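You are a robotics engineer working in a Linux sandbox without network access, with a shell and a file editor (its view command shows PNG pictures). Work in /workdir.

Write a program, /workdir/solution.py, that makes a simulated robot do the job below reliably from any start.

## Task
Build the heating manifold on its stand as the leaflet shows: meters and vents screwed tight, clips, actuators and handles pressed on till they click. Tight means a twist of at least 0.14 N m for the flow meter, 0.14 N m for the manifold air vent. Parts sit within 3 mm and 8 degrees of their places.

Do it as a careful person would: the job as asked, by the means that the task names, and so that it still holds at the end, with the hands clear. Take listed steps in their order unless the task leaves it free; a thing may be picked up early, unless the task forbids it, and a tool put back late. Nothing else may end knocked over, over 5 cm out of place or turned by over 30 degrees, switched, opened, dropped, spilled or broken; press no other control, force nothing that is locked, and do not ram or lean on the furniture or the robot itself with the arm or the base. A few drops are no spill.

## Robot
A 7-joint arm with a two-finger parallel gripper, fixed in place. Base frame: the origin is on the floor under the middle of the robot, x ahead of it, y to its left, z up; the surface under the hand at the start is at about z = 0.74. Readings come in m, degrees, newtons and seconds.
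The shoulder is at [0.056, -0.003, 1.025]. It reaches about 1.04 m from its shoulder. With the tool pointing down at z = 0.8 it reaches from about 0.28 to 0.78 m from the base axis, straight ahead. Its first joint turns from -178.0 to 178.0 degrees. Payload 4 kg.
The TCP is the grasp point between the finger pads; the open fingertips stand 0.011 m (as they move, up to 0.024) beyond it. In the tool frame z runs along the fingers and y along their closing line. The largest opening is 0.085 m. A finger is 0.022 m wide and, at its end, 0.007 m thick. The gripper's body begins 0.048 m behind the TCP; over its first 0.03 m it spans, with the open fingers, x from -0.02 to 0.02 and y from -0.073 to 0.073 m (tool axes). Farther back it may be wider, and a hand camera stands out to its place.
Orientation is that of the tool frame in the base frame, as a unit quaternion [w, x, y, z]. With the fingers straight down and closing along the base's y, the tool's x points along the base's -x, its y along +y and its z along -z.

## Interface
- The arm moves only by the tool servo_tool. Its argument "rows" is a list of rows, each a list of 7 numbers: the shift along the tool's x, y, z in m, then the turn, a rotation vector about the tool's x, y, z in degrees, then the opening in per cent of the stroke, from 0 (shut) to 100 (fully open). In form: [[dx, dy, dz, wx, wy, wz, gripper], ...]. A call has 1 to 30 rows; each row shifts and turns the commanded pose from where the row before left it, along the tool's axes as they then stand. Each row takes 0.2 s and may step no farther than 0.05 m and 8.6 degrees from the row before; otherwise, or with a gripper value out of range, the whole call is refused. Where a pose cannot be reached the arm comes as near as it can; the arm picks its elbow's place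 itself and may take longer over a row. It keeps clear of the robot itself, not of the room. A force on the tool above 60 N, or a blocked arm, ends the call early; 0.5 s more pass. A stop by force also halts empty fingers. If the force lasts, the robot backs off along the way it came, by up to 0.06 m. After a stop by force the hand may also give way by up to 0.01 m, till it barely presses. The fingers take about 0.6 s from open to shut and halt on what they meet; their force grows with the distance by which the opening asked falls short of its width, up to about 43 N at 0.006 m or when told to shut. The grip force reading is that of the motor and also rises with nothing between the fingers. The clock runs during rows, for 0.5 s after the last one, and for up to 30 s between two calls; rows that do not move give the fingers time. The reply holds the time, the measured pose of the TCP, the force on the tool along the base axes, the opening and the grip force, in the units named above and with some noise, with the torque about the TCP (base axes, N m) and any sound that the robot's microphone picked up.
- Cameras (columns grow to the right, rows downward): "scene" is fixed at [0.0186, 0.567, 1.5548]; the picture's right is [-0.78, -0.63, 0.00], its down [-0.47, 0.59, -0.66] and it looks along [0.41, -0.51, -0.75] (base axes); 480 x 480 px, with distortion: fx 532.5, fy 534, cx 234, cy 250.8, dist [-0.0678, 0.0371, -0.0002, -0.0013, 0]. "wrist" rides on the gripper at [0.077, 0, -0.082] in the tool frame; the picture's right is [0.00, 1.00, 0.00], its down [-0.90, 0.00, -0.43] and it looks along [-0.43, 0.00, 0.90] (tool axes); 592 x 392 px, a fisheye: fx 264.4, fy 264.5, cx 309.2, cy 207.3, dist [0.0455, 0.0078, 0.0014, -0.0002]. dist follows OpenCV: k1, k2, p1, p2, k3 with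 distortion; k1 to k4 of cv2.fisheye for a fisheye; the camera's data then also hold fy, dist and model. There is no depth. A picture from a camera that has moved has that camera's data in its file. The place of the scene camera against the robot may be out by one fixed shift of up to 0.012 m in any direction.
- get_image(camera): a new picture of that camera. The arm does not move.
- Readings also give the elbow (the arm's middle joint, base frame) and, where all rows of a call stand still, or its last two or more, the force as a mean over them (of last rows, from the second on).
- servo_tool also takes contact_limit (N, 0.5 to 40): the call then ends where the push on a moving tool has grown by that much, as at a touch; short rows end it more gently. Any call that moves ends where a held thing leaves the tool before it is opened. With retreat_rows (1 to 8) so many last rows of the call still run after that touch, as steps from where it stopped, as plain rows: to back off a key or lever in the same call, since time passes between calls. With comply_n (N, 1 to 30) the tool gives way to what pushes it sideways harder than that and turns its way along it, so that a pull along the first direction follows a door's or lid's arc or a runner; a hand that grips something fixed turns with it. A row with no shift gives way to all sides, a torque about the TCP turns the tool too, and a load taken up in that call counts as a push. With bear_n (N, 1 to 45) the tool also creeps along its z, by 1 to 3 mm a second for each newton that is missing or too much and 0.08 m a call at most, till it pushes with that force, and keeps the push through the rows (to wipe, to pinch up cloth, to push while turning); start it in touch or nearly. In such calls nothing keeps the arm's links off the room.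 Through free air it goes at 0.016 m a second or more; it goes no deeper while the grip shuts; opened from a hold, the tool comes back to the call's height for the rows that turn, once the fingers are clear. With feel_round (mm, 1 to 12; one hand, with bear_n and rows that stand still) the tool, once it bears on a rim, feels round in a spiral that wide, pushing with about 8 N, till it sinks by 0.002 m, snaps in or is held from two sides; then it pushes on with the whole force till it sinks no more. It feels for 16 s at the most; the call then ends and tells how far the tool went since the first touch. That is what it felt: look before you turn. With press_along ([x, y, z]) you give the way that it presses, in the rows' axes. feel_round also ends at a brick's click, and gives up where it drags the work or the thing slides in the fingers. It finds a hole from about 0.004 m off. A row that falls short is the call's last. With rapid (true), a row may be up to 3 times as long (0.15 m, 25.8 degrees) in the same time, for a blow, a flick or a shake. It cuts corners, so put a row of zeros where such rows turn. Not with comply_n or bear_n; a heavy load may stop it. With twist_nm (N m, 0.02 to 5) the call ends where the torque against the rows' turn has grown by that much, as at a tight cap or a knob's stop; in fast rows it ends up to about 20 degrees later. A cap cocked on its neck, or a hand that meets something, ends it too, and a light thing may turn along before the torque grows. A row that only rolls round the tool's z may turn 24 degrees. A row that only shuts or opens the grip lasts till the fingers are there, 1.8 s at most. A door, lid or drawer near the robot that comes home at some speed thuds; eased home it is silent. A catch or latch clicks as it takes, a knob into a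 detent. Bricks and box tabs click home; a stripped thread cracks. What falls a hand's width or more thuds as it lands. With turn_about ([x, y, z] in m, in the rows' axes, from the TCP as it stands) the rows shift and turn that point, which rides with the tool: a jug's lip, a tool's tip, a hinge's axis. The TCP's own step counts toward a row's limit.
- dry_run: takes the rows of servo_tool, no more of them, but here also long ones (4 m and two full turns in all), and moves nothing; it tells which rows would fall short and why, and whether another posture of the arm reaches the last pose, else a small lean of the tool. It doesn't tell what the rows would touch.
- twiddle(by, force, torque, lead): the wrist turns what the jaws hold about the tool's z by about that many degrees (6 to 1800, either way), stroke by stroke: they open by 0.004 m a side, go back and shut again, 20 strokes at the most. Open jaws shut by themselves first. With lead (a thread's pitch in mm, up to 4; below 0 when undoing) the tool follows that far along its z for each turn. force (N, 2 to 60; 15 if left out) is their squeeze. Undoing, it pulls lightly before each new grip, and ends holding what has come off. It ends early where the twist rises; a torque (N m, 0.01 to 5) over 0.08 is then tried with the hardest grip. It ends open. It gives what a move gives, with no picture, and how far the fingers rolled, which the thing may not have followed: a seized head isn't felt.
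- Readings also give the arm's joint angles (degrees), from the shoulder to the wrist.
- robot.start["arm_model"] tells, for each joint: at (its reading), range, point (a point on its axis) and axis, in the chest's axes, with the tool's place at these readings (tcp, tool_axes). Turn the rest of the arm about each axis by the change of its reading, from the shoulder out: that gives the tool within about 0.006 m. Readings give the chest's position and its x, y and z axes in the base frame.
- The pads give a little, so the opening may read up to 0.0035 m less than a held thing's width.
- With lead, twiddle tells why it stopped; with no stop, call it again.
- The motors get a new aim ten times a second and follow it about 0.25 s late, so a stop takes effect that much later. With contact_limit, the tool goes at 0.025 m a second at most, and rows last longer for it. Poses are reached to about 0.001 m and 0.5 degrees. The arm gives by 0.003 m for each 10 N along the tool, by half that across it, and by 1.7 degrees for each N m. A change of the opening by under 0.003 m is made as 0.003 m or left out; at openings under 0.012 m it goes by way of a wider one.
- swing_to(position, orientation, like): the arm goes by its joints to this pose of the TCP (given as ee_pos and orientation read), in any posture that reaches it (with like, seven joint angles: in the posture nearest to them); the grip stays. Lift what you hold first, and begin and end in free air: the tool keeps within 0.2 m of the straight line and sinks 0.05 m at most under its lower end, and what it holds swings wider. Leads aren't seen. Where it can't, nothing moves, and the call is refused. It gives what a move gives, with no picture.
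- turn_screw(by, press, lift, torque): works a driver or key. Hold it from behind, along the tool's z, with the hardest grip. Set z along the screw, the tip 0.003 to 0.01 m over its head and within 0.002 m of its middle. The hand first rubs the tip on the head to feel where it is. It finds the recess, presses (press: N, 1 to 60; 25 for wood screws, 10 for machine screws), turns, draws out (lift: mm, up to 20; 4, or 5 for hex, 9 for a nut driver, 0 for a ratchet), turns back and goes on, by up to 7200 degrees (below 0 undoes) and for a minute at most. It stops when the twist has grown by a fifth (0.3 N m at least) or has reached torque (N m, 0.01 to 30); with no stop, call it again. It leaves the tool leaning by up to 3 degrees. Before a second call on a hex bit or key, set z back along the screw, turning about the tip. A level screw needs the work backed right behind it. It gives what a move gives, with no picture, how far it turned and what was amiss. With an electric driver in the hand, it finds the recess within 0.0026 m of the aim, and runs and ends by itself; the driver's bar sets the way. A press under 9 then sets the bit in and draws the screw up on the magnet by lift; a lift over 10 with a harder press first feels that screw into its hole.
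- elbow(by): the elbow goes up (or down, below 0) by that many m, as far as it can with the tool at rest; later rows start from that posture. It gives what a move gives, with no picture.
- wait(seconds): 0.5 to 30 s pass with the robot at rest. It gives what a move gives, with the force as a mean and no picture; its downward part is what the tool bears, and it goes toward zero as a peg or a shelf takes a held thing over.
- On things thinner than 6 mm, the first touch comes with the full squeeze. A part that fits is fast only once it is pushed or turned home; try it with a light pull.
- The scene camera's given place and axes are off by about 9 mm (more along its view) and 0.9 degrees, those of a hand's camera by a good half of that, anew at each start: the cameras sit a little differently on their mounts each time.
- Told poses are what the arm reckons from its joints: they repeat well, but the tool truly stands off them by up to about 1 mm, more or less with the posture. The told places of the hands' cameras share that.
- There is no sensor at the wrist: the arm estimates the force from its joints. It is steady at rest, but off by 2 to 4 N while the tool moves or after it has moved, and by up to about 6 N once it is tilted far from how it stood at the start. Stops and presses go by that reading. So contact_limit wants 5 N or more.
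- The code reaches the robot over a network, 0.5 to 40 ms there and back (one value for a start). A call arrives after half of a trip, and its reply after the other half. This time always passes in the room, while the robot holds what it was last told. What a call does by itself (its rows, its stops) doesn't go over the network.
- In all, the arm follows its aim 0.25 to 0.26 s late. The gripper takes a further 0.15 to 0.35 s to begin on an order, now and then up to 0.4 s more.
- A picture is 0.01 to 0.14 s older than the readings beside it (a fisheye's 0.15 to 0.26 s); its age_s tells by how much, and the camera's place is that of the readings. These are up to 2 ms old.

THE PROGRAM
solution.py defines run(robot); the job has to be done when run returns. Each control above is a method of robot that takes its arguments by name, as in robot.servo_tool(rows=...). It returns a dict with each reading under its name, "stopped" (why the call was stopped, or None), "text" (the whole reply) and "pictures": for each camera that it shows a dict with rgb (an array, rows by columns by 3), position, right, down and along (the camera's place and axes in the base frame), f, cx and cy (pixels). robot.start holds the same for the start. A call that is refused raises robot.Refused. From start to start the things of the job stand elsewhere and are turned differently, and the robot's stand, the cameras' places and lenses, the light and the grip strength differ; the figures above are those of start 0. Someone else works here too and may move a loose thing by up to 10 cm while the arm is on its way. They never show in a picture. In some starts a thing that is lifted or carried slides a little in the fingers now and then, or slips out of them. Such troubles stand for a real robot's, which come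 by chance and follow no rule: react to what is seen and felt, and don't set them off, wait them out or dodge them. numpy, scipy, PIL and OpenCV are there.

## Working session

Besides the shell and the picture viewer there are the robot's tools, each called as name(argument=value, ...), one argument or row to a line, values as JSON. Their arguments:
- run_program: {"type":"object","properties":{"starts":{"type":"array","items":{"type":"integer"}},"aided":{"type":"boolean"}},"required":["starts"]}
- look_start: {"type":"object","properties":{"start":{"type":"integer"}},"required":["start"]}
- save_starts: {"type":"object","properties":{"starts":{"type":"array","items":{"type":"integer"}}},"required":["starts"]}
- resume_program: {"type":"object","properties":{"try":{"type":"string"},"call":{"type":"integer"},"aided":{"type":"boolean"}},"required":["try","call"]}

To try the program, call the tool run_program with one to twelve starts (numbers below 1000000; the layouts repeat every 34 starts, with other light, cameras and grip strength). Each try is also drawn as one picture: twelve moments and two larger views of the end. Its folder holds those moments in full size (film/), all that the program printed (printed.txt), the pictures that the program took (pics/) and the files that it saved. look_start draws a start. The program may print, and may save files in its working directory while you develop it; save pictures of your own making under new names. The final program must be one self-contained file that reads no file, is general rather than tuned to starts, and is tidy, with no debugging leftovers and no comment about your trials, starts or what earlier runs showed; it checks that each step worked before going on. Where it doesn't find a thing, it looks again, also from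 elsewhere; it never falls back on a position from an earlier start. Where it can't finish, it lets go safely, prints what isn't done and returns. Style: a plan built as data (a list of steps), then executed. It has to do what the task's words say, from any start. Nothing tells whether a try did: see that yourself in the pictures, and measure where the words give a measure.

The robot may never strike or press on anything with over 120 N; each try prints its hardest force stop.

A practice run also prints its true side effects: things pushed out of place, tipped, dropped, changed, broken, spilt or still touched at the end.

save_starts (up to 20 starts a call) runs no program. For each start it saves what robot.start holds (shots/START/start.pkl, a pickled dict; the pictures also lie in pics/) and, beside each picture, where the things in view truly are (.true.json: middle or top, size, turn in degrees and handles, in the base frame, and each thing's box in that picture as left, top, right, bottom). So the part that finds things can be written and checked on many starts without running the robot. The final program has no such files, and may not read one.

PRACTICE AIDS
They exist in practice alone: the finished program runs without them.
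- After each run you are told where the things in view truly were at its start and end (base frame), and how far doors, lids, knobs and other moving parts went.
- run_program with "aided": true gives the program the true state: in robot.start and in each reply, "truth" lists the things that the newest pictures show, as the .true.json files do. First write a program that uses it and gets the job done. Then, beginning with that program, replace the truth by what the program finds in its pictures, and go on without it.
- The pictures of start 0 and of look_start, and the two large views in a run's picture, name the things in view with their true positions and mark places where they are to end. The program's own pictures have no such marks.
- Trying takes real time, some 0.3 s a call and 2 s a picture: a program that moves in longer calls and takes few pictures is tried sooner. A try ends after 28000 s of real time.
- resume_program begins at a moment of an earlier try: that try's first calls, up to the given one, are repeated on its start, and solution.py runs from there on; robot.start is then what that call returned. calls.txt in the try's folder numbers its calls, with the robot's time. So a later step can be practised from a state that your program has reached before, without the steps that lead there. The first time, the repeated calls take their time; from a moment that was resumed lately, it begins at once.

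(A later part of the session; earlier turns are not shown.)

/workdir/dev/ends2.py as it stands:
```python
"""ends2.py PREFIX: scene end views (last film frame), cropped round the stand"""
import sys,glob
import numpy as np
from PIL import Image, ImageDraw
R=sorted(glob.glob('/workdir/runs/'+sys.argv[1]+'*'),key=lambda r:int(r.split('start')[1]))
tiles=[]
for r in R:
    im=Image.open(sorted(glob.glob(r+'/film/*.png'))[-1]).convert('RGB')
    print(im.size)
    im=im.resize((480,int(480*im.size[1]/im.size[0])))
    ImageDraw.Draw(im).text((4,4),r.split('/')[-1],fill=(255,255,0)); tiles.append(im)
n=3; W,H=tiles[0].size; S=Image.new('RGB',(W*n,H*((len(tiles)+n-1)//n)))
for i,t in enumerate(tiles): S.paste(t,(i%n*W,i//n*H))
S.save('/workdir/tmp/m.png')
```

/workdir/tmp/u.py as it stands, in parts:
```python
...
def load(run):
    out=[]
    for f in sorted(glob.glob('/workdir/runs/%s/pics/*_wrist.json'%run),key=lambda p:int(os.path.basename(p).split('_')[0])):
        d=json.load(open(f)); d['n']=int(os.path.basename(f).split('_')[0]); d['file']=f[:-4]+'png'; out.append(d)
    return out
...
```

run_program(
  starts=[163,169,170,173,176,178,179,185,191],
)

```text
start 163: the program ran to its end; ended at 3652 s after 2000 calls; force stops 0; side effects: none; picture: runs/048_start163/film.png
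truly, at the start (base frame, m): flow bar middle [0.243, 0.372, 0.782], turned -45.0 degrees; return bar middle [0.512, 0.104, 0.782], turned -45.0 degrees; red lock ring middle [0.354, 0.393, 0.747], turned -40.0 degrees; red lock ring middle [0.21, 0.516, 0.747], turned 160.0 degrees; red lock ring middle [0.461, 0.617, 0.747], turned -16.0 degrees; saddle clip middle [0.077, 0.48, 0.748], turned -35.0 degrees; saddle clip middle [0.093, 0.642, 0.748], turned -56.0 degrees; saddle clip middle [0.724, 0.183, 0.748], turned 40.0 degrees; saddle clip middle [0.392, 0.231, 0.748], turned 134.0 degrees; flow meter middle [0.403, 0.644, 0.751], turned -84.0 degrees; valve actuator middle [0.632, 0.268, 0.76], turned -85.0 degrees; flow meter middle [0.358, 0.483, 0.751], turned 76.0 degrees; valve actuator middle [0.46, 0.276, 0.76], turned -49.0 degrees; flow meter middle [0.54, 0.549, 0.751], turned -150.0 degrees; valve actuator middle [0.773, 0.073, 0.76], turned 11.0 degrees; manifold air vent middle [0.324, 0.767, 0.754], turned -38.0 degrees
truly, at the end (base frame, m): flow bar middle [0.54, 0.407, 0.857], turned -45.0 degrees; return bar middle [0.476, 0.345, 0.802], turned -45.0 degrees; red lock ring middle [0.51, 0.438, 0.909], turned -52.0 degrees; red lock ring middle [0.58, 0.368, 0.909], turned 124.0 degrees; red lock ring middle [0.544, 0.403, 0.909], turned -37.0 degrees; saddle clip middle [0.482, 0.465, 0.869], turned -45.0 degrees; saddle clip middle [0.607, 0.341, 0.869], turned -45.0 degrees; saddle clip middle [0.543, 0.277, 0.814], turned -45.0 degrees; saddle clip middle [0.419, 0.402, 0.814], turned -45.0 degrees; flow meter middle [0.58, 0.367, 0.91], turned 141.0 degrees; valve actuator middle [0.481, 0.34, 0.851], turned -28.0 degrees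; flow meter middle [0.544, 0.402, 0.91], turned -143.0 degrees; valve actuator middle [0.445, 0.375, 0.851], turned -74.0 degrees; flow meter middle [0.509, 0.438, 0.91], turned 67.0 degrees; valve actuator middle [0.516, 0.305, 0.851], turned -47.0 degrees; manifold air vent middle [0.635, 0.312, 0.907], turned 151.0 degrees
Setback: the held thing left the tool; the commanded pose is now the measured one
Setback: the held thing left the tool; the commanded pose is now the measured one
Setback: the held thing left the tool; the commanded pose is now the measured one
Setback: stopped in row 5: the held thing left the tool; the commanded pose is now the measured one
Setback: the held thing left the tool; the commanded pose is now the measured one
The manifold is built.

start 169: the program ran to its end; ended at 3089 s after 1617 calls; force stops 0; side effects: none; picture: runs/048_start169/film.png
truly, at the start (base frame, m): flow bar middle [0.208, 0.337, 0.782], turned -45.0 degrees; return bar middle [0.476, 0.068, 0.782], turned -45.0 degrees; red lock ring middle [0.376, 0.689, 0.747], turned -136.0 degrees; red lock ring middle [0.192, 0.437, 0.747], turned 142.0 degrees; red lock ring middle [0.038, 0.559, 0.747], turned -86.0 degrees; saddle clip middle [0.173, 0.669, 0.748], turned 26.0 degrees; saddle clip middle [0.533, 0.474, 0.748], turned -55.0 degrees; saddle clip middle [0.88, 0.111, 0.748], turned -133.0 degrees; saddle clip middle [0.777, 0.172, 0.748], turned 123.0 degrees; flow meter middle [0.416, 0.573, 0.751], turned 28.0 degrees; valve actuator middle [0.733, 0.081, 0.76], turned 72.0 degrees; flow meter middle [0.254, 0.467, 0.751], turned -12.0 degrees; valve actuator middle [0.556, 0.127, 0.76], turned -77.0 degrees; flow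 meter middle [0.6, 0.364, 0.751], turned -172.0 degrees; valve actuator middle [0.625, 0.202, 0.76], turned 165.0 degrees; manifold air vent middle [0.268, 0.704, 0.754], turned 159.0 degrees
truly, at the end (base frame, m): flow bar middle [0.504, 0.372, 0.857], turned -45.0 degrees; return bar middle [0.441, 0.308, 0.802], turned -45.0 degrees; red lock ring middle [0.509, 0.368, 0.909], turned -172.0 degrees; red lock ring middle [0.474, 0.403, 0.909], turned 59.0 degrees; red lock ring middle [0.543, 0.332, 0.909], turned -140.0 degrees; saddle clip middle [0.447, 0.43, 0.869], turned -45.0 degrees; saddle clip middle [0.383, 0.366, 0.814], turned 135.0 degrees; saddle clip middle [0.571, 0.305, 0.869], turned -46.0 degrees; saddle clip middle [0.508, 0.242, 0.814], turned -45.0 degrees; flow meter middle [0.473, 0.403, 0.91], turned 43.0 degrees; valve actuator middle [0.481, 0.268, 0.851], turned -46.0 degrees; flow meter middle [0.509, 0.368, 0.91], turned 153.0 degrees; valve actuator middle [0.446, 0.304, 0.851], turned -61.0 degrees; flow meter middle [0.544, 0.332, 0.91], turned -144.0 degrees; valve actuator middle [0.41, 0.339, 0.851], turned -36.0 degrees; manifold air vent middle [0.599, 0.277, 0.907], turned -145.0 degrees
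Setback: the red handle is not where it was
The manifold is built.

start 170: the program ran to its end; ended at 3331 s after 1847 calls; force stops 0; side effects: none; picture: runs/048_start170/film.png
truly, at the start (base frame, m): flow bar middle [0.426, -0.024, 0.782], turned 178.0 degrees; return bar middle [0.405, -0.152, 0.781], turned -25.0 degrees; red lock ring middle [0.3, 0.334, 0.747], turned 1.0 degrees; red lock ring middle [0.74, 0.237, 0.747], turned 74.0 degrees; red lock ring middle [0.57, 0.089, 0.747], turned -113.0 degrees; saddle clip middle [0.646, 0.038, 0.748], turned -9.0 degrees; saddle clip middle [0.42, 0.423, 0.748], turned 11.0 degrees; saddle clip middle [0.384, -0.561, 0.748], turned -99.0 degrees; saddle clip middle [0.619, -0.229, 0.748], turned -56.0 degrees; flow meter middle [0.633, 0.295, 0.751], turned -34.0 degrees; valve actuator middle [0.583, -0.462, 0.76], turned -91.0 degrees; flow meter middle [0.435, 0.19, 0.751], turned 133.0 degrees; valve actuator middle [0.649, -0.051, 0.76], turned 122.0 degrees; flow meter middle [0.551, 0.362, 0.751], turned 102.0 degrees; valve actuator middle [0.317, -0.404, 0.76], turned 136.0 degrees; manifold air vent middle [0.518, 0.16, 0.754], turned 153.0 degrees
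truly, at the end (base frame, m): flow bar middle [0.569, -0.043, 0.857], turned -90.0 degrees; return bar middle [0.48, -0.043, 0.802], turned -90.0 degrees; red lock ring middle [0.569, -0.099, 0.909], turned -58.0 degrees; red lock ring middle [0.57, -0.05, 0.909], turned 6.0 degrees; red lock ring middle [0.569, 0.0, 0.909], turned -164.0 degrees; saddle clip middle [0.48, -0.138, 0.814], turned 90.0 degrees; saddle clip middle [0.57, 0.038, 0.869], turned -90.0 degrees; saddle clip middle [0.57, -0.138, 0.869], turned 90.0 degrees; saddle clip middle [0.48, 0.038, 0.814], turned -89.0 degrees; flow meter middle [0.569, -0.099, 0.91], turned 51.0 degrees; valve actuator middle [0.48, -0.049, 0.851], turned 63.0 degrees; flow meter middle [0.569, 0.001, 0.91], turned 5.0 degrees; valve actuator middle [0.48, 0.001, 0.851], turned -67.0 degrees; flow meter middle [0.569, -0.049, 0.91], turned -173.0 degrees; valve actuator middle [0.48, -0.099, 0.851], turned -79.0 degrees; manifold air vent middle [0.48, -0.177, 0.852], turned -151.0 degrees
Setback: stopped in row 10: the held thing left the tool; the commanded pose is now the measured one
Setback: stopped in row 4: the held thing left the tool; the commanded pose is now the measured one
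Setback: stopped in row 4: the held thing left the tool; the commanded pose is now the measured one
Setback: the lock ring is not where it was
Setback: stopped in row 4: the held thing left the tool; the commanded pose is now the measured one
Setback: the held thing left the tool; the commanded pose is now the measured one
Setback: stopped in row 4: the held thing left the tool; the commanded pose is now the measured one
The manifold is built.

start 173: the program ran to its end; ended at 4427 s after 2081 calls; force stops 0; side effects: none; picture: runs/048_start173/film.png
truly, at the start (base frame, m): flow bar middle [0.335, 0.142, 0.782], turned -90.0 degrees; return bar middle [0.335, -0.238, 0.782], turned -90.0 degrees; red lock ring middle [0.535, 0.243, 0.747], turned -87.0 degrees; red lock ring middle [0.395, 0.444, 0.747], turned -52.0 degrees; red lock ring middle [0.273, 0.042, 0.747], turned -9.0 degrees; saddle clip middle [0.348, 0.358, 0.748], turned -46.0 degrees; saddle clip middle [0.553, 0.4, 0.748], turned -95.0 degrees; saddle clip middle [0.466, -0.422, 0.748], turned -103.0 degrees; saddle clip middle [0.258, -0.172, 0.748], turned -162.0 degrees; flow meter middle [0.66, 0.129, 0.751], turned -3.0 degrees; valve actuator middle [0.619, -0.364, 0.76], turned -2.0 degrees; flow meter middle [0.675, 0.061, 0.751], turned -81.0 degrees; valve actuator middle [0.688, 0.001, 0.76], turned -82.0 degrees; flow meter middle [0.489, 0.148, 0.751], turned 124.0 degrees; valve actuator middle [0.586, -0.248, 0.76], turned 1.0 degrees; manifold air vent middle [0.723, 0.213, 0.754], turned 65.0 degrees
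truly, at the end (base frame, m): flow bar middle [0.57, -0.043, 0.857], turned -90.0 degrees; return bar middle [0.48, -0.043, 0.802], turned -90.0 degrees; red lock ring middle [0.57, 0.001, 0.909], turned -113.0 degrees; red lock ring middle [0.57, -0.099, 0.909], turned -115.0 degrees; red lock ring middle [0.571, -0.049, 0.909], turned -45.0 degrees; saddle clip middle [0.48, 0.038, 0.814], turned 90.0 degrees; saddle clip middle [0.57, 0.038, 0.869], turned 90.0 degrees; saddle clip middle [0.48, -0.138, 0.814], turned -91.0 degrees; saddle clip middle [0.57, -0.138, 0.869], turned -90.0 degrees; flow meter middle [0.57, -0.049, 0.91], turned 165.0 degrees; valve actuator middle [0.48, -0.1, 0.851], turned -76.0 degrees; flow meter middle [0.57, 0.001, 0.91], turned 5.0 degrees; valve actuator middle [0.48, 0.0, 0.851], turned -90.0 degrees; flow meter middle [0.57, -0.099, 0.91], turned 167.0 degrees; valve actuator middle [0.48, -0.05, 0.851], turned -52.0 degrees; manifold air vent middle [0.57, -0.177, 0.907], turned -116.0 degrees
Setback: no saddle clip can be brought to its place
Setback: no saddle clip can be brought to its place
Setback: no saddle clip can be brought to its place
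Setback: the fingers did not close well on the lock ring
The manifold is built.

start 176: the program ran to its end; ended at 3090 s after 1657 calls; force stops 0; side effects: none; picture: runs/048_start176/film.png
truly, at the start (base frame, m): flow bar middle [0.335, 0.092, 0.782], turned -90.0 degrees; return bar middle [0.4, -0.236, 0.776], turned -120.0 degrees; red lock ring middle [0.49, 0.04, 0.747], turned 111.0 degrees; red lock ring middle [0.386, 0.364, 0.747], turned -86.0 degrees; red lock ring middle [0.413, 0.064, 0.747], turned -147.0 degrees; saddle clip middle [0.529, 0.284, 0.748], turned 90.0 degrees; saddle clip middle [0.361, 0.307, 0.748], turned 88.0 degrees; saddle clip middle [0.731, -0.368, 0.748], turned 141.0 degrees; saddle clip middle [0.411, -0.017, 0.748], turned 84.0 degrees; flow meter middle [0.717, 0.267, 0.751], turned -45.0 degrees; valve actuator middle [0.564, -0.276, 0.76], turned -134.0 degrees; flow meter middle [0.661, 0.035, 0.751], turned -59.0 degrees; valve actuator middle [0.412, -0.516, 0.76], turned 91.0 degrees; flow meter middle [0.652, 0.275, 0.751], turned -174.0 degrees; valve actuator middle [0.664, -0.246, 0.76], turned -91.0 degrees; manifold air vent middle [0.427, 0.323, 0.754], turned -161.0 degrees
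truly, at the end (base frame, m): flow bar middle [0.57, -0.093, 0.857], turned -90.0 degrees; return bar middle [0.48, -0.093, 0.802], turned -90.0 degrees; red lock ring middle [0.571, -0.049, 0.909], turned 105.0 degrees; red lock ring middle [0.57, -0.149, 0.909], turned -143.0 degrees; red lock ring middle [0.57, -0.099, 0.909], turned 165.0 degrees; saddle clip middle [0.48, -0.188, 0.814], turned -90.0 degrees; saddle clip middle [0.57, -0.012, 0.869], turned -90.0 degrees; saddle clip middle [0.57, -0.188, 0.869], turned 90.0 degrees; saddle clip middle [0.48, -0.012, 0.814], turned 90.0 degrees; flow meter middle [0.57, -0.149, 0.91], turned 168.0 degrees; valve actuator middle [0.48, -0.05, 0.851], turned -90.0 degrees; flow meter middle [0.57, -0.049, 0.91], turned 5.0 degrees; valve actuator middle [0.48, -0.15, 0.851], turned -120.0 degrees; flow meter middle [0.57, -0.099, 0.91], turned 167.0 degrees; valve actuator middle [0.48, -0.1, 0.851], turned -119.0 degrees; manifold air vent middle [0.569, -0.227, 0.907], turned -148.0 degrees
Setback: the hand has no room there, as it now holds the part
The manifold is built.

start 178: the program ran to its end; ended at 2961 s after 1591 calls; force stops 0; side effects: none; picture: runs/048_start178/film.png
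truly, at the start (base frame, m): flow bar middle [0.435, 0.292, 0.782], turned -90.0 degrees; return bar middle [0.435, -0.088, 0.782], turned -90.0 degrees; red lock ring middle [0.432, 0.101, 0.747], turned 4.0 degrees; red lock ring middle [0.498, 0.194, 0.747], turned 41.0 degrees; red lock ring middle [0.676, 0.237, 0.747], turned -63.0 degrees; saddle clip middle [0.777, 0.386, 0.748], turned 6.0 degrees; saddle clip middle [0.526, 0.393, 0.748], turned 99.0 degrees; saddle clip middle [0.543, -0.056, 0.748], turned 5.0 degrees; saddle clip middle [0.509, 0.116, 0.748], turned -15.0 degrees; flow meter middle [0.566, 0.287, 0.751], turned -121.0 degrees; valve actuator middle [0.876, -0.225, 0.76], turned -35.0 degrees; flow meter middle [0.718, 0.174, 0.755], turned -52.0 degrees; valve actuator middle [0.646, -0.322, 0.76], turned 163.0 degrees; flow meter middle [0.74, 0.482, 0.751], turned -97.0 degrees; valve actuator middle [0.72, -0.201, 0.76], turned 17.0 degrees; manifold air vent middle [0.661, 0.571, 0.754], turned -4.0 degrees
truly, at the end (base frame, m): flow bar middle [0.67, 0.106, 0.857], turned -90.0 degrees; return bar middle [0.58, 0.107, 0.802], turned -90.0 degrees; red lock ring middle [0.669, 0.1, 0.909], turned -1.0 degrees; red lock ring middle [0.67, 0.15, 0.909], turned 57.0 degrees; red lock ring middle [0.67, 0.05, 0.909], turned -112.0 degrees; saddle clip middle [0.67, 0.188, 0.869], turned 90.0 degrees; saddle clip middle [0.67, 0.012, 0.869], turned -90.0 degrees; saddle clip middle [0.58, 0.012, 0.814], turned -90.0 degrees; saddle clip middle [0.58, 0.188, 0.814], turned 91.0 degrees; flow meter middle [0.669, 0.15, 0.91], turned 35.0 degrees; valve actuator middle [0.58, 0.05, 0.851], turned 157.0 degrees; flow meter middle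 [0.67, 0.1, 0.91], turned 108.0 degrees; valve actuator middle [0.58, 0.1, 0.851], turned 78.0 degrees; flow meter middle [0.67, 0.05, 0.91], turned -176.0 degrees; valve actuator middle [0.58, 0.15, 0.851], turned -52.0 degrees; manifold air vent middle [0.67, -0.028, 0.907], turned -100.0 degrees
The manifold is built.

start 179: the program ran to its end; ended at 3075 s after 1630 calls; force stops 0; side effects: none; picture: runs/048_start179/film.png
truly, at the start (base frame, m): flow bar middle [0.335, 0.242, 0.782], turned -90.0 degrees; return bar middle [0.425, 0.003, 0.782], turned -162.0 degrees; red lock ring middle [0.281, 0.208, 0.747], turned -82.0 degrees; red lock ring middle [0.665, 0.265, 0.747], turned 167.0 degrees; red lock ring middle [0.267, 0.282, 0.747], turned 133.0 degrees; saddle clip middle [0.407, 0.481, 0.748], turned 8.0 degrees; saddle clip middle [0.411, 0.166, 0.748], turned -95.0 degrees; saddle clip middle [0.629, 0.066, 0.748], turned -179.0 degrees; saddle clip middle [0.604, -0.293, 0.748], turned 137.0 degrees; flow meter middle [0.522, 0.279, 0.751], turned -146.0 degrees; valve actuator middle [0.599, -0.194, 0.76], turned -24.0 degrees; flow meter middle [0.669, 0.152, 0.751], turned 54.0 degrees; valve actuator middle [0.343, -0.304, 0.76], turned -126.0 degrees; flow meter middle [0.68, 0.053, 0.751], turned 12.0 degrees; valve actuator middle [0.448, -0.149, 0.76], turned 84.0 degrees; manifold air vent middle [0.428, 0.245, 0.754], turned -138.0 degrees
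truly, at the end (base frame, m): flow bar middle [0.569, 0.057, 0.857], turned -90.0 degrees; return bar middle [0.48, 0.057, 0.802], turned -90.0 degrees; red lock ring middle [0.57, 0.051, 0.909], turned 171.0 degrees; red lock ring middle [0.57, 0.101, 0.909], turned 92.0 degrees; red lock ring middle [0.569, 0.0, 0.909], turned 125.0 degrees; saddle clip middle [0.57, 0.138, 0.869], turned -90.0 degrees; saddle clip middle [0.48, 0.138, 0.814], turned -90.0 degrees; saddle clip middle [0.48, -0.038, 0.814], turned -90.0 degrees; saddle clip middle [0.57, -0.038, 0.869], turned -90.0 degrees; flow meter middle [0.569, 0.0, 0.91], turned -174.0 degrees; valve actuator middle [0.48, 0.051, 0.851], turned -82.0 degrees; flow meter middle [0.569, 0.1, 0.91], turned 25.0 degrees; valve actuator middle [0.48, 0.001, 0.851], turned -66.0 degrees; flow meter middle [0.569, 0.05, 0.91], turned -159.0 degrees; valve actuator middle [0.48, 0.101, 0.851], turned 41.0 degrees; manifold air vent middle [0.481, -0.077, 0.852], turned -85.0 degrees
Setback: the held thing left the tool; the commanded pose is now the measured one
Setback: stopped in row 4: the held thing left the tool; the commanded pose is now the measured one
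The manifold is built.

start 185: the program ran to its end; ended at 3573 s after 1958 calls; force stops 0; side effects: none; picture: runs/048_start185/film.png
truly, at the start (base frame, m): flow bar middle [0.285, 0.492, 0.782], turned -90.0 degrees; return bar middle [0.529, -0.004, 0.776], turned -8.0 degrees; red lock ring middle [0.649, 0.423, 0.747], turned 75.0 degrees; red lock ring middle [0.603, 0.664, 0.747], turned -103.0 degrees; red lock ring middle [0.341, 0.599, 0.747], turned -59.0 degrees; saddle clip middle [0.644, 0.271, 0.748], turned 80.0 degrees; saddle clip middle [0.241, 0.619, 0.748], turned -2.0 degrees; saddle clip middle [0.466, -0.099, 0.748], turned 47.0 degrees; saddle clip middle [0.54, -0.139, 0.748], turned 164.0 degrees; flow meter middle [0.507, 0.783, 0.751], turned 149.0 degrees; valve actuator middle [0.523, 0.084, 0.76], turned 2.0 degrees; flow meter middle [0.331, 0.706, 0.751], turned 179.0 degrees; valve actuator middle [0.594, 0.35, 0.76], turned 170.0 degrees; flow meter middle [0.576, 0.471, 0.751], turned -159.0 degrees; valve actuator middle [0.444, -0.202, 0.76], turned 81.0 degrees; manifold air vent middle [0.463, 0.528, 0.754], turned 158.0 degrees
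truly, at the end (base frame, m): flow bar middle [0.519, 0.307, 0.857], turned -90.0 degrees; return bar middle [0.43, 0.307, 0.802], turned -90.0 degrees; red lock ring middle [0.52, 0.35, 0.909], turned -37.0 degrees; red lock ring middle [0.519, 0.251, 0.909], turned 132.0 degrees; red lock ring middle [0.52, 0.301, 0.909], turned -67.0 degrees; saddle clip middle [0.43, 0.388, 0.814], turned -90.0 degrees; saddle clip middle [0.52, 0.388, 0.869], turned -90.0 degrees; saddle clip middle [0.43, 0.212, 0.814], turned -90.0 degrees; saddle clip middle [0.52, 0.212, 0.869], turned -90.0 degrees; flow meter middle [0.519, 0.25, 0.91], turned -151.0 degrees; valve actuator middle [0.43, 0.351, 0.851], turned 116.0 degrees; flow meter middle [0.519, 0.35, 0.91], turned -150.0 degrees; valve actuator middle [0.43, 0.301, 0.851], turned -62.0 degrees; flow meter middle [0.519, 0.3, 0.91], turned -145.0 degrees; valve actuator middle [0.43, 0.251, 0.851], turned 41.0 degrees; manifold air vent middle [0.519, 0.172, 0.907], turned -150.0 degrees
Setback: stopped in row 4: the held thing left the tool; the commanded pose is now the measured one
Setback: stopped in row 5: the held thing left the tool; the commanded pose is now the measured one
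Setback: the held thing left the tool; the commanded pose is now the measured one
Setback: something is in the way on the bench
Setback: stopped in row 4: the held thing left the tool; the commanded pose is now the measured one
The manifold is built.

start 191: the program ran to its end; ended at 3266 s after 1781 calls; force stops 0; side effects: none; picture: runs/048_start191/film.png
truly, at the start (base frame, m): flow bar middle [0.208, 0.408, 0.782], turned -45.0 degrees; return bar middle [0.476, 0.139, 0.782], turned -45.0 degrees; red lock ring middle [0.318, 0.586, 0.747], turned 26.0 degrees; red lock ring middle [0.245, 0.64, 0.747], turned -15.0 degrees; red lock ring middle [0.338, 0.405, 0.747], turned -92.0 degrees; saddle clip middle [0.167, 0.545, 0.748], turned -76.0 degrees; saddle clip middle [0.625, 0.459, 0.748], turned 19.0 degrees; saddle clip middle [0.401, 0.121, 0.748], turned -115.0 degrees; saddle clip middle [0.64, 0.342, 0.748], turned 44.0 degrees; flow meter middle [0.273, 0.774, 0.751], turned -79.0 degrees; valve actuator middle [0.348, 0.192, 0.76], turned -45.0 degrees; flow meter middle [0.46, 0.624, 0.751], turned 142.0 degrees; valve actuator middle [0.683, 0.099, 0.76], turned -61.0 degrees; flow meter middle [0.242, 0.278, 0.751], turned 95.0 degrees; valve actuator middle [0.809, 0.189, 0.76], turned -16.0 degrees; manifold air vent middle [0.061, 0.559, 0.754], turned 150.0 degrees
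truly, at the end (base frame, m): flow bar middle [0.505, 0.443, 0.857], turned -45.0 degrees; return bar middle [0.441, 0.379, 0.802], turned -45.0 degrees; red lock ring middle [0.509, 0.437, 0.909], turned -9.0 degrees; red lock ring middle [0.545, 0.403, 0.909], turned -46.0 degrees; red lock ring middle [0.475, 0.474, 0.909], turned -124.0 degrees; saddle clip middle [0.383, 0.437, 0.814], turned -45.0 degrees; saddle clip middle [0.571, 0.376, 0.869], turned -45.0 degrees; saddle clip middle [0.447, 0.501, 0.869], turned -45.0 degrees; saddle clip middle [0.508, 0.313, 0.814], turned -45.0 degrees; flow meter middle [0.545, 0.403, 0.91], turned -151.0 degrees; valve actuator middle [0.41, 0.41, 0.851], turned -45.0 degrees; flow meter middle [0.474, 0.474, 0.91], turned 175.0 degrees; valve actuator middle [0.446, 0.375, 0.851], turned -46.0 degrees; flow meter middle [0.509, 0.438, 0.91], turned 137.0 degrees; valve actuator middle [0.481, 0.339, 0.851], turned -67.0 degrees; manifold air vent middle [0.599, 0.347, 0.907], turned -144.0 degrees
Setback: the held thing left the tool; the commanded pose is now the measured one
Setback: stopped in row 6: the held thing left the tool; the commanded pose is now the measured one
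Setback: the arm can't swing there
Setback: stopped in row 4: the held thing left the tool; the commanded pose is now the measured one
Setback: the hand has no room there, as it now holds the part
Setback: the hand does not get high enough
The manifold is built.
```

```bash
cd /workdir; cmp solution.py solution_v9.py; ./py dev/ends2.py 048 >/dev/null && cp tmp/m.png tmp/m2.png && ./py dev/ends.py 048 >/dev/null; for d in runs/04[678]_start*; do cmp -s $d/solution.py solution.py && s=same || s=DIFF; echo $d $s slips=$(grep -cE "left the tool|slipped out" $d/printed.txt) setbacks=$(grep -c Setback $d/printed.txt) $(tail -1 $d/printed.txt | cut -c1-30); done; cat runs/04[678]_start*/printed.txt | grep Setback | sed -E 's/stopped in row [0-9]+: //' | sort | uniq -c | sort -rn
```

```text
runs/046_start149 same slips=0 setbacks=0 The manifold is built.
runs/046_start150 same slips=6 setbacks=6 The manifold is built.
runs/046_start152 same slips=3 setbacks=5 The manifold is built.
runs/046_start153 same slips=2 setbacks=4 The manifold is built.
runs/046_start154 same slips=2 setbacks=2 The manifold is built.
runs/046_start155 same slips=0 setbacks=0 The manifold is built.
runs/046_start156 same slips=2 setbacks=2 The manifold is built.
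runs/046_start157 same slips=1 setbacks=12 Not done: return bar, saddle c
runs/046_start158 same slips=0 setbacks=0 The manifold is built.
runs/047_start159 same slips=0 setbacks=2 The manifold is built.
runs/047_start160 same slips=4 setbacks=6 The manifold is built.
runs/047_start161 same slips=1 setbacks=1 The manifold is built.
runs/047_start162 same slips=1 setbacks=2 The manifold is built.
runs/047_start164 same slips=0 setbacks=2 The manifold is built.
runs/047_start165 same slips=2 setbacks=2 The manifold is built.
runs/047_start166 same slips=0 setbacks=0 The manifold is built.
runs/047_start167 same slips=0 setbacks=3 The manifold is built.
runs/047_start168 same slips=2 setbacks=2 The manifold is built.
runs/048_start163 same slips=5 setbacks=5 The manifold is built.
runs/048_start169 same slips=0 setbacks=1 The manifold is built.
runs/048_start170 same slips=6 setbacks=7 The manifold is built.
runs/048_start173 same slips=0 setbacks=4 The manifold is built.
runs/048_start176 same slips=0 setbacks=1 The manifold is built.
runs/048_start178 same slips=0 setbacks=0 The manifold is built.
runs/048_start179 same slips=2 setbacks=2 The manifold is built.
runs/048_start185 same slips=4 setbacks=5 The manifold is built.
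runs/048_start191 same slips=3 setbacks=6 The manifold is built.
     46 Setback: the held thing left the tool; the commanded pose is now the measured one
     11 Setback: no return bar is found
      4 Setback: the saddle clip is not where it was
      4 Setback: the arm can't swing there
      3 Setback: the actuator is not where it was
      3 Setback: no saddle clip can be brought to its place
      2 Setback: the lock ring is not where it was
      2 Setback: the hand has no room there, as it now holds the part
      2 Setback: something is in the way on the bench
      1 Setback: the red handle is not where it was
      1 Setback: the hand does not get high enough
      1 Setback: the fingers did not close well on the return bar
      1 Setback: the fingers did not close well on the lock ring
      1 Setback: the air vent is not where it was
```

View /workdir/tmp/m.png

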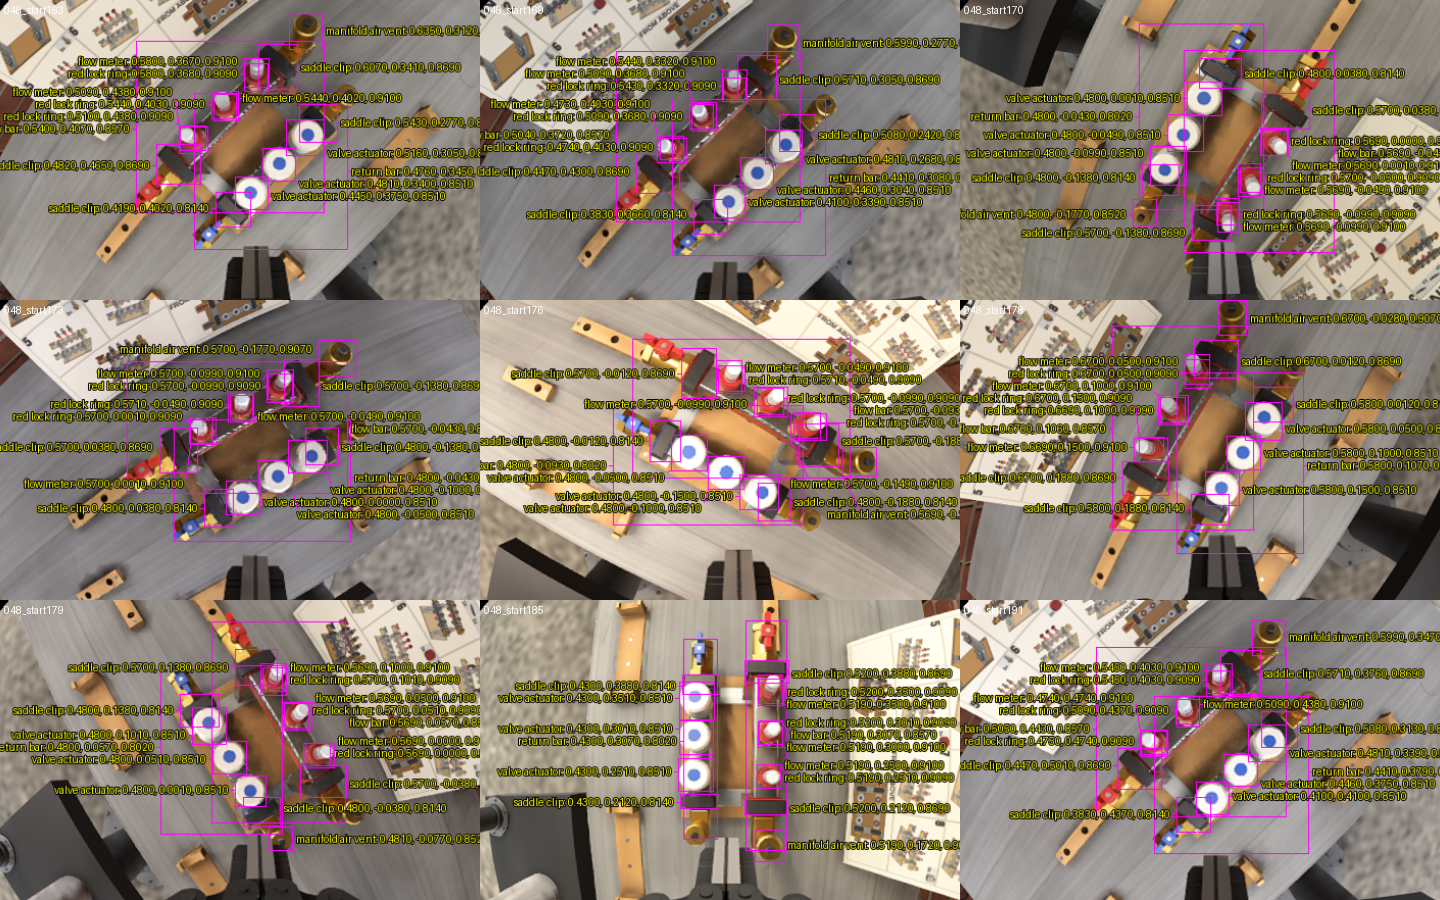

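View /workdir/tmp/m2.png

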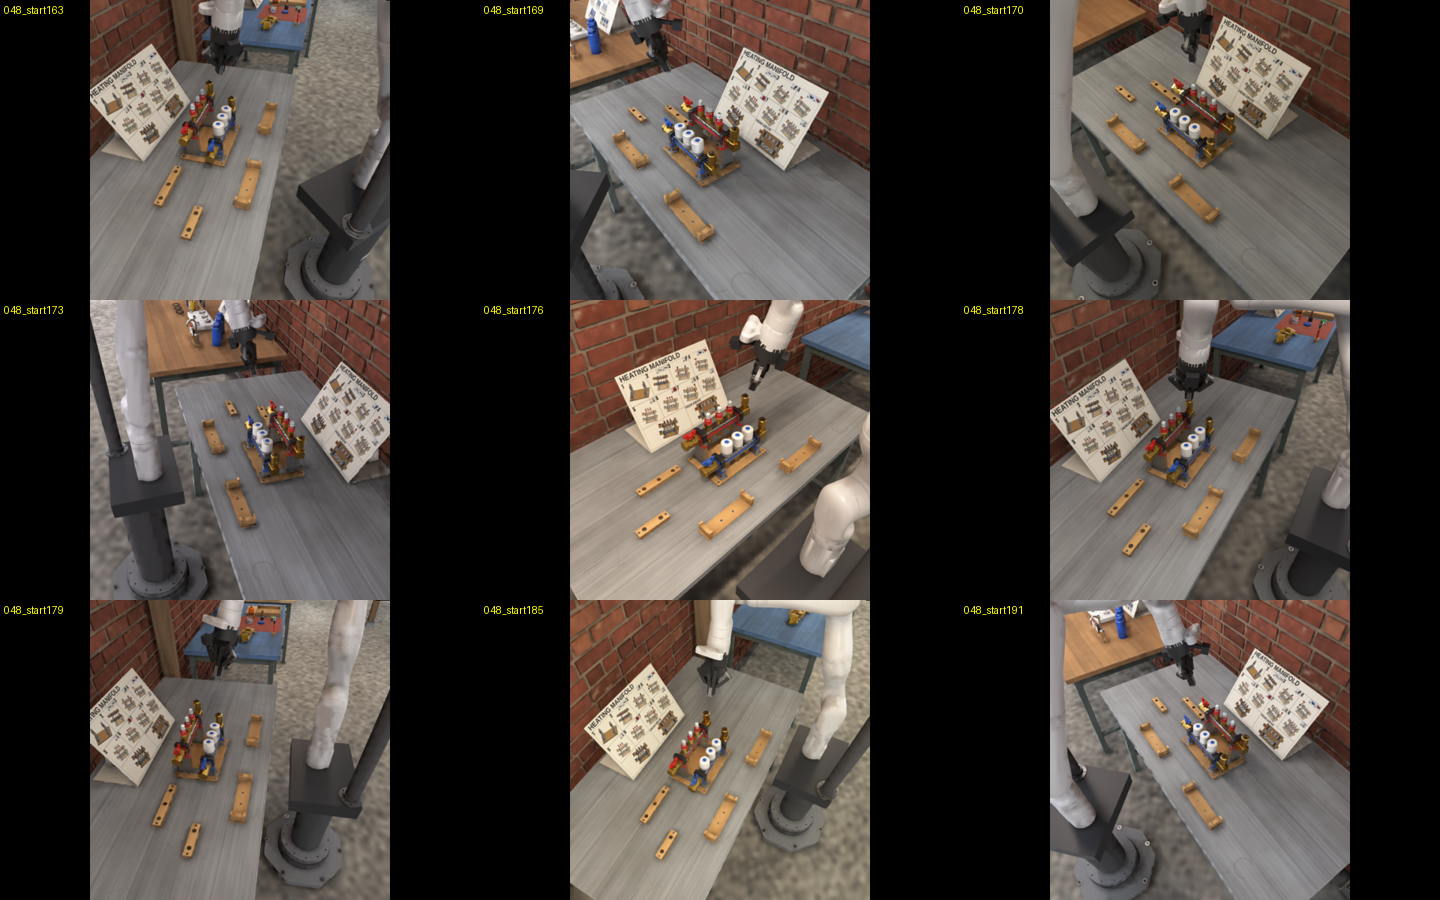

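```bash
cd /workdir && ./py - <<'E'
import json,glob,numpy as np
fs=sorted(glob.glob('runs/048_start173/pics/*_wrist.json'),key=lambda f:int(f.split('/')[-1].split('_')[0]))
out=[]
for f in fs:
    d=json.load(open(f)); p=np.array(d['position'])
    n=int(f.split('/')[-1].split('_')[0])
    if 400<n<1100: out.append((n,*np.round(p*1000).astype(int).tolist()))
print(out)
E
ls runs/048_start173/film
```

```text
[(401, 209, -237, 921), (404, 310, -68, 913), (407, 379, -251, 891), (411, 302, -177, 935), (414, 210, -236, 921), (417, 310, -70, 914), (420, 378, -250, 891), (423, 302, -176, 935), (426, 210, -236, 921), (430, 310, -69, 913), (433, 378, -250, 891), (436, 302, -176, 934), (439, 210, -236, 921), (442, 310, -70, 914), (445, 378, -250, 891), (449, 302, -177, 935), (452, 210, -237, 921), (455, 310, -69, 913), (458, 379, -250, 891), (461, 302, -177, 934), (464, 210, -236, 921), (467, 310, -69, 913), (471, 502, -316, 907), (474, 372, -269, 885), (477, 303, -176, 934), (480, 210, -236, 921), (483, 310, -69, 913), (486, 378, -250, 891), (489, 302, -176, 934), (492, 209, -236, 921), (496, 310, -69, 914), (499, 378, -251, 891), (502, 302, -176, 934), (505, 210, -236, 921), (508, 310, -69, 914), (511, 378, -250, 891), (514, 302, -176, 934), (517, 209, -236, 921), (521, 310, -69, 913), (524, 378, -250, 891), (527, 303, -176, 934), (530, 210, -236, 922), (533, 310, -70, 914), (536, 378, -250, 891), (539, 302, -177, 935), (542, 210, -236, 921), (546, 310, -69, 914), (549, 501, -315, 908), (552, 372, -268, 885), (555, 302, -176, 934), (558, 210, -236, 921), (561, 310, -69, 913), (564, 378, -250, 891), (567, 303, -176, 934), (570, 211, -236, 921), (574, 310, -70, 914), (577, 378, -250, 891), (580, 302, -176, 935), (583, 210, -236, 921), (586, 310, -69, 914), (589, 378, -250, 892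), (592, 302, -176, 934), (595, 210, -237, 921), (599, 310, -69, 914), (602, 378, -250, 891), (605, 302, -176, 934), (608, 210, -236, 921), (611, 310, -68, 913), (614, 378, -250, 892), (617, 302, -176, 934), (620, 210, -236, 921), (623, 310, -69, 914), (627, 378, -250, 891), (630, 302, -177, 934), (633, 210, -237, 921), (636, 310, -69, 914), (639, 504, -316, 906), (642, 371, -269, 885), (645, 303, -176, 935), (648, 210, -236, 921), (651, 310, -69, 913), (654, 378, -250, 892), (658, 303, -177, 934), (661, 210, -236, 921), (664, 310, -70, 914), (667, 378, -250, 891), (670, 303, -176, 934), (673, 210, -236, 921), (676, 311, -69, 913), (679, 378, -250, 891), (684, 356, 392, 936), (687, 434, 313, 919), (690, 269, 318, 928), (693, 312, 359, 936), (696, 426, 392, 922), (700, 364, 345, 926), (707, 364, 346, 876), (714, 302, 462, 812), (725, 367, 388, 946), (728, 445, 310, 928), (732, 330, 418, 914), (739, 329, 418, 864), (745, 484, 116, 967), (764, 501, -403, 936), (767, 425, -504, 916), (772, 443, -537, 838), (780, 442, -537, 787), (786, 427, -405, 911), (796, 447, -392, 948), (799, 470, -296, 934), (803, 486, -302, 913), (813, 486, -302, 863), (819, 483, -60, 968), (841, 536, 375, 936), (844, 555, 496, 916), (848, 546, 278, 838), (860, 547, 279, 788), (867, 347, 386, 916), (877, 367, 373, 948), (880, 414, 252, 916), (885, 329, 418, 913), (892, 329, 418, 864), (899, 573, 116, 1023), (925, 528, 77, 1025), (928, 568, -64, 1006), (931, 437, -43, 999), (934, 487, -224, 1006), (938, 568, -287, 966), (941, 550, -163, 1026), (944, 306, -176, 945), (947, 208, -239, 931), (951, 560, -169, 997), (954, 448, -280, 917), (957, 325, -187, 969), (960, 357, 329, 1043), (963, 358, 207, 1047), (966, 395, -34, 1046), (969, 373, -232, 1046), (972, 373, -451, 1047), (975, 617, -446, 1045), (978, 617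, -322, 1043), (981, 647, -111, 1043), (984, 677, 117, 1043), (987, 604, 359, 1044), (992, 290, -191, 947), (995, 158, -220, 914), (998, 265, -214, 934), (1002, 325, -122, 921), (1006, 182, -270, 827), (1019, 180, -272, 777), (1028, 342, -424, 920), (1039, 344, -419, 947), (1042, 444, -377, 931), (1047, 302, -447, 913), (1057, 301, -448, 864), (1063, 572, -214, 1023), (1089, 550, -403, 934), (1092, 492, -495, 911), (1096, 566, -505, 894)]
00_0s.png
01_70s.png
02_221s.png
03_351s.png
04_577s.png
05_1129s.png
06_1411s.png
07_1934s.png
08_2389s.png
09_2940s.png
10_4014s.png
11_4427s.png
```

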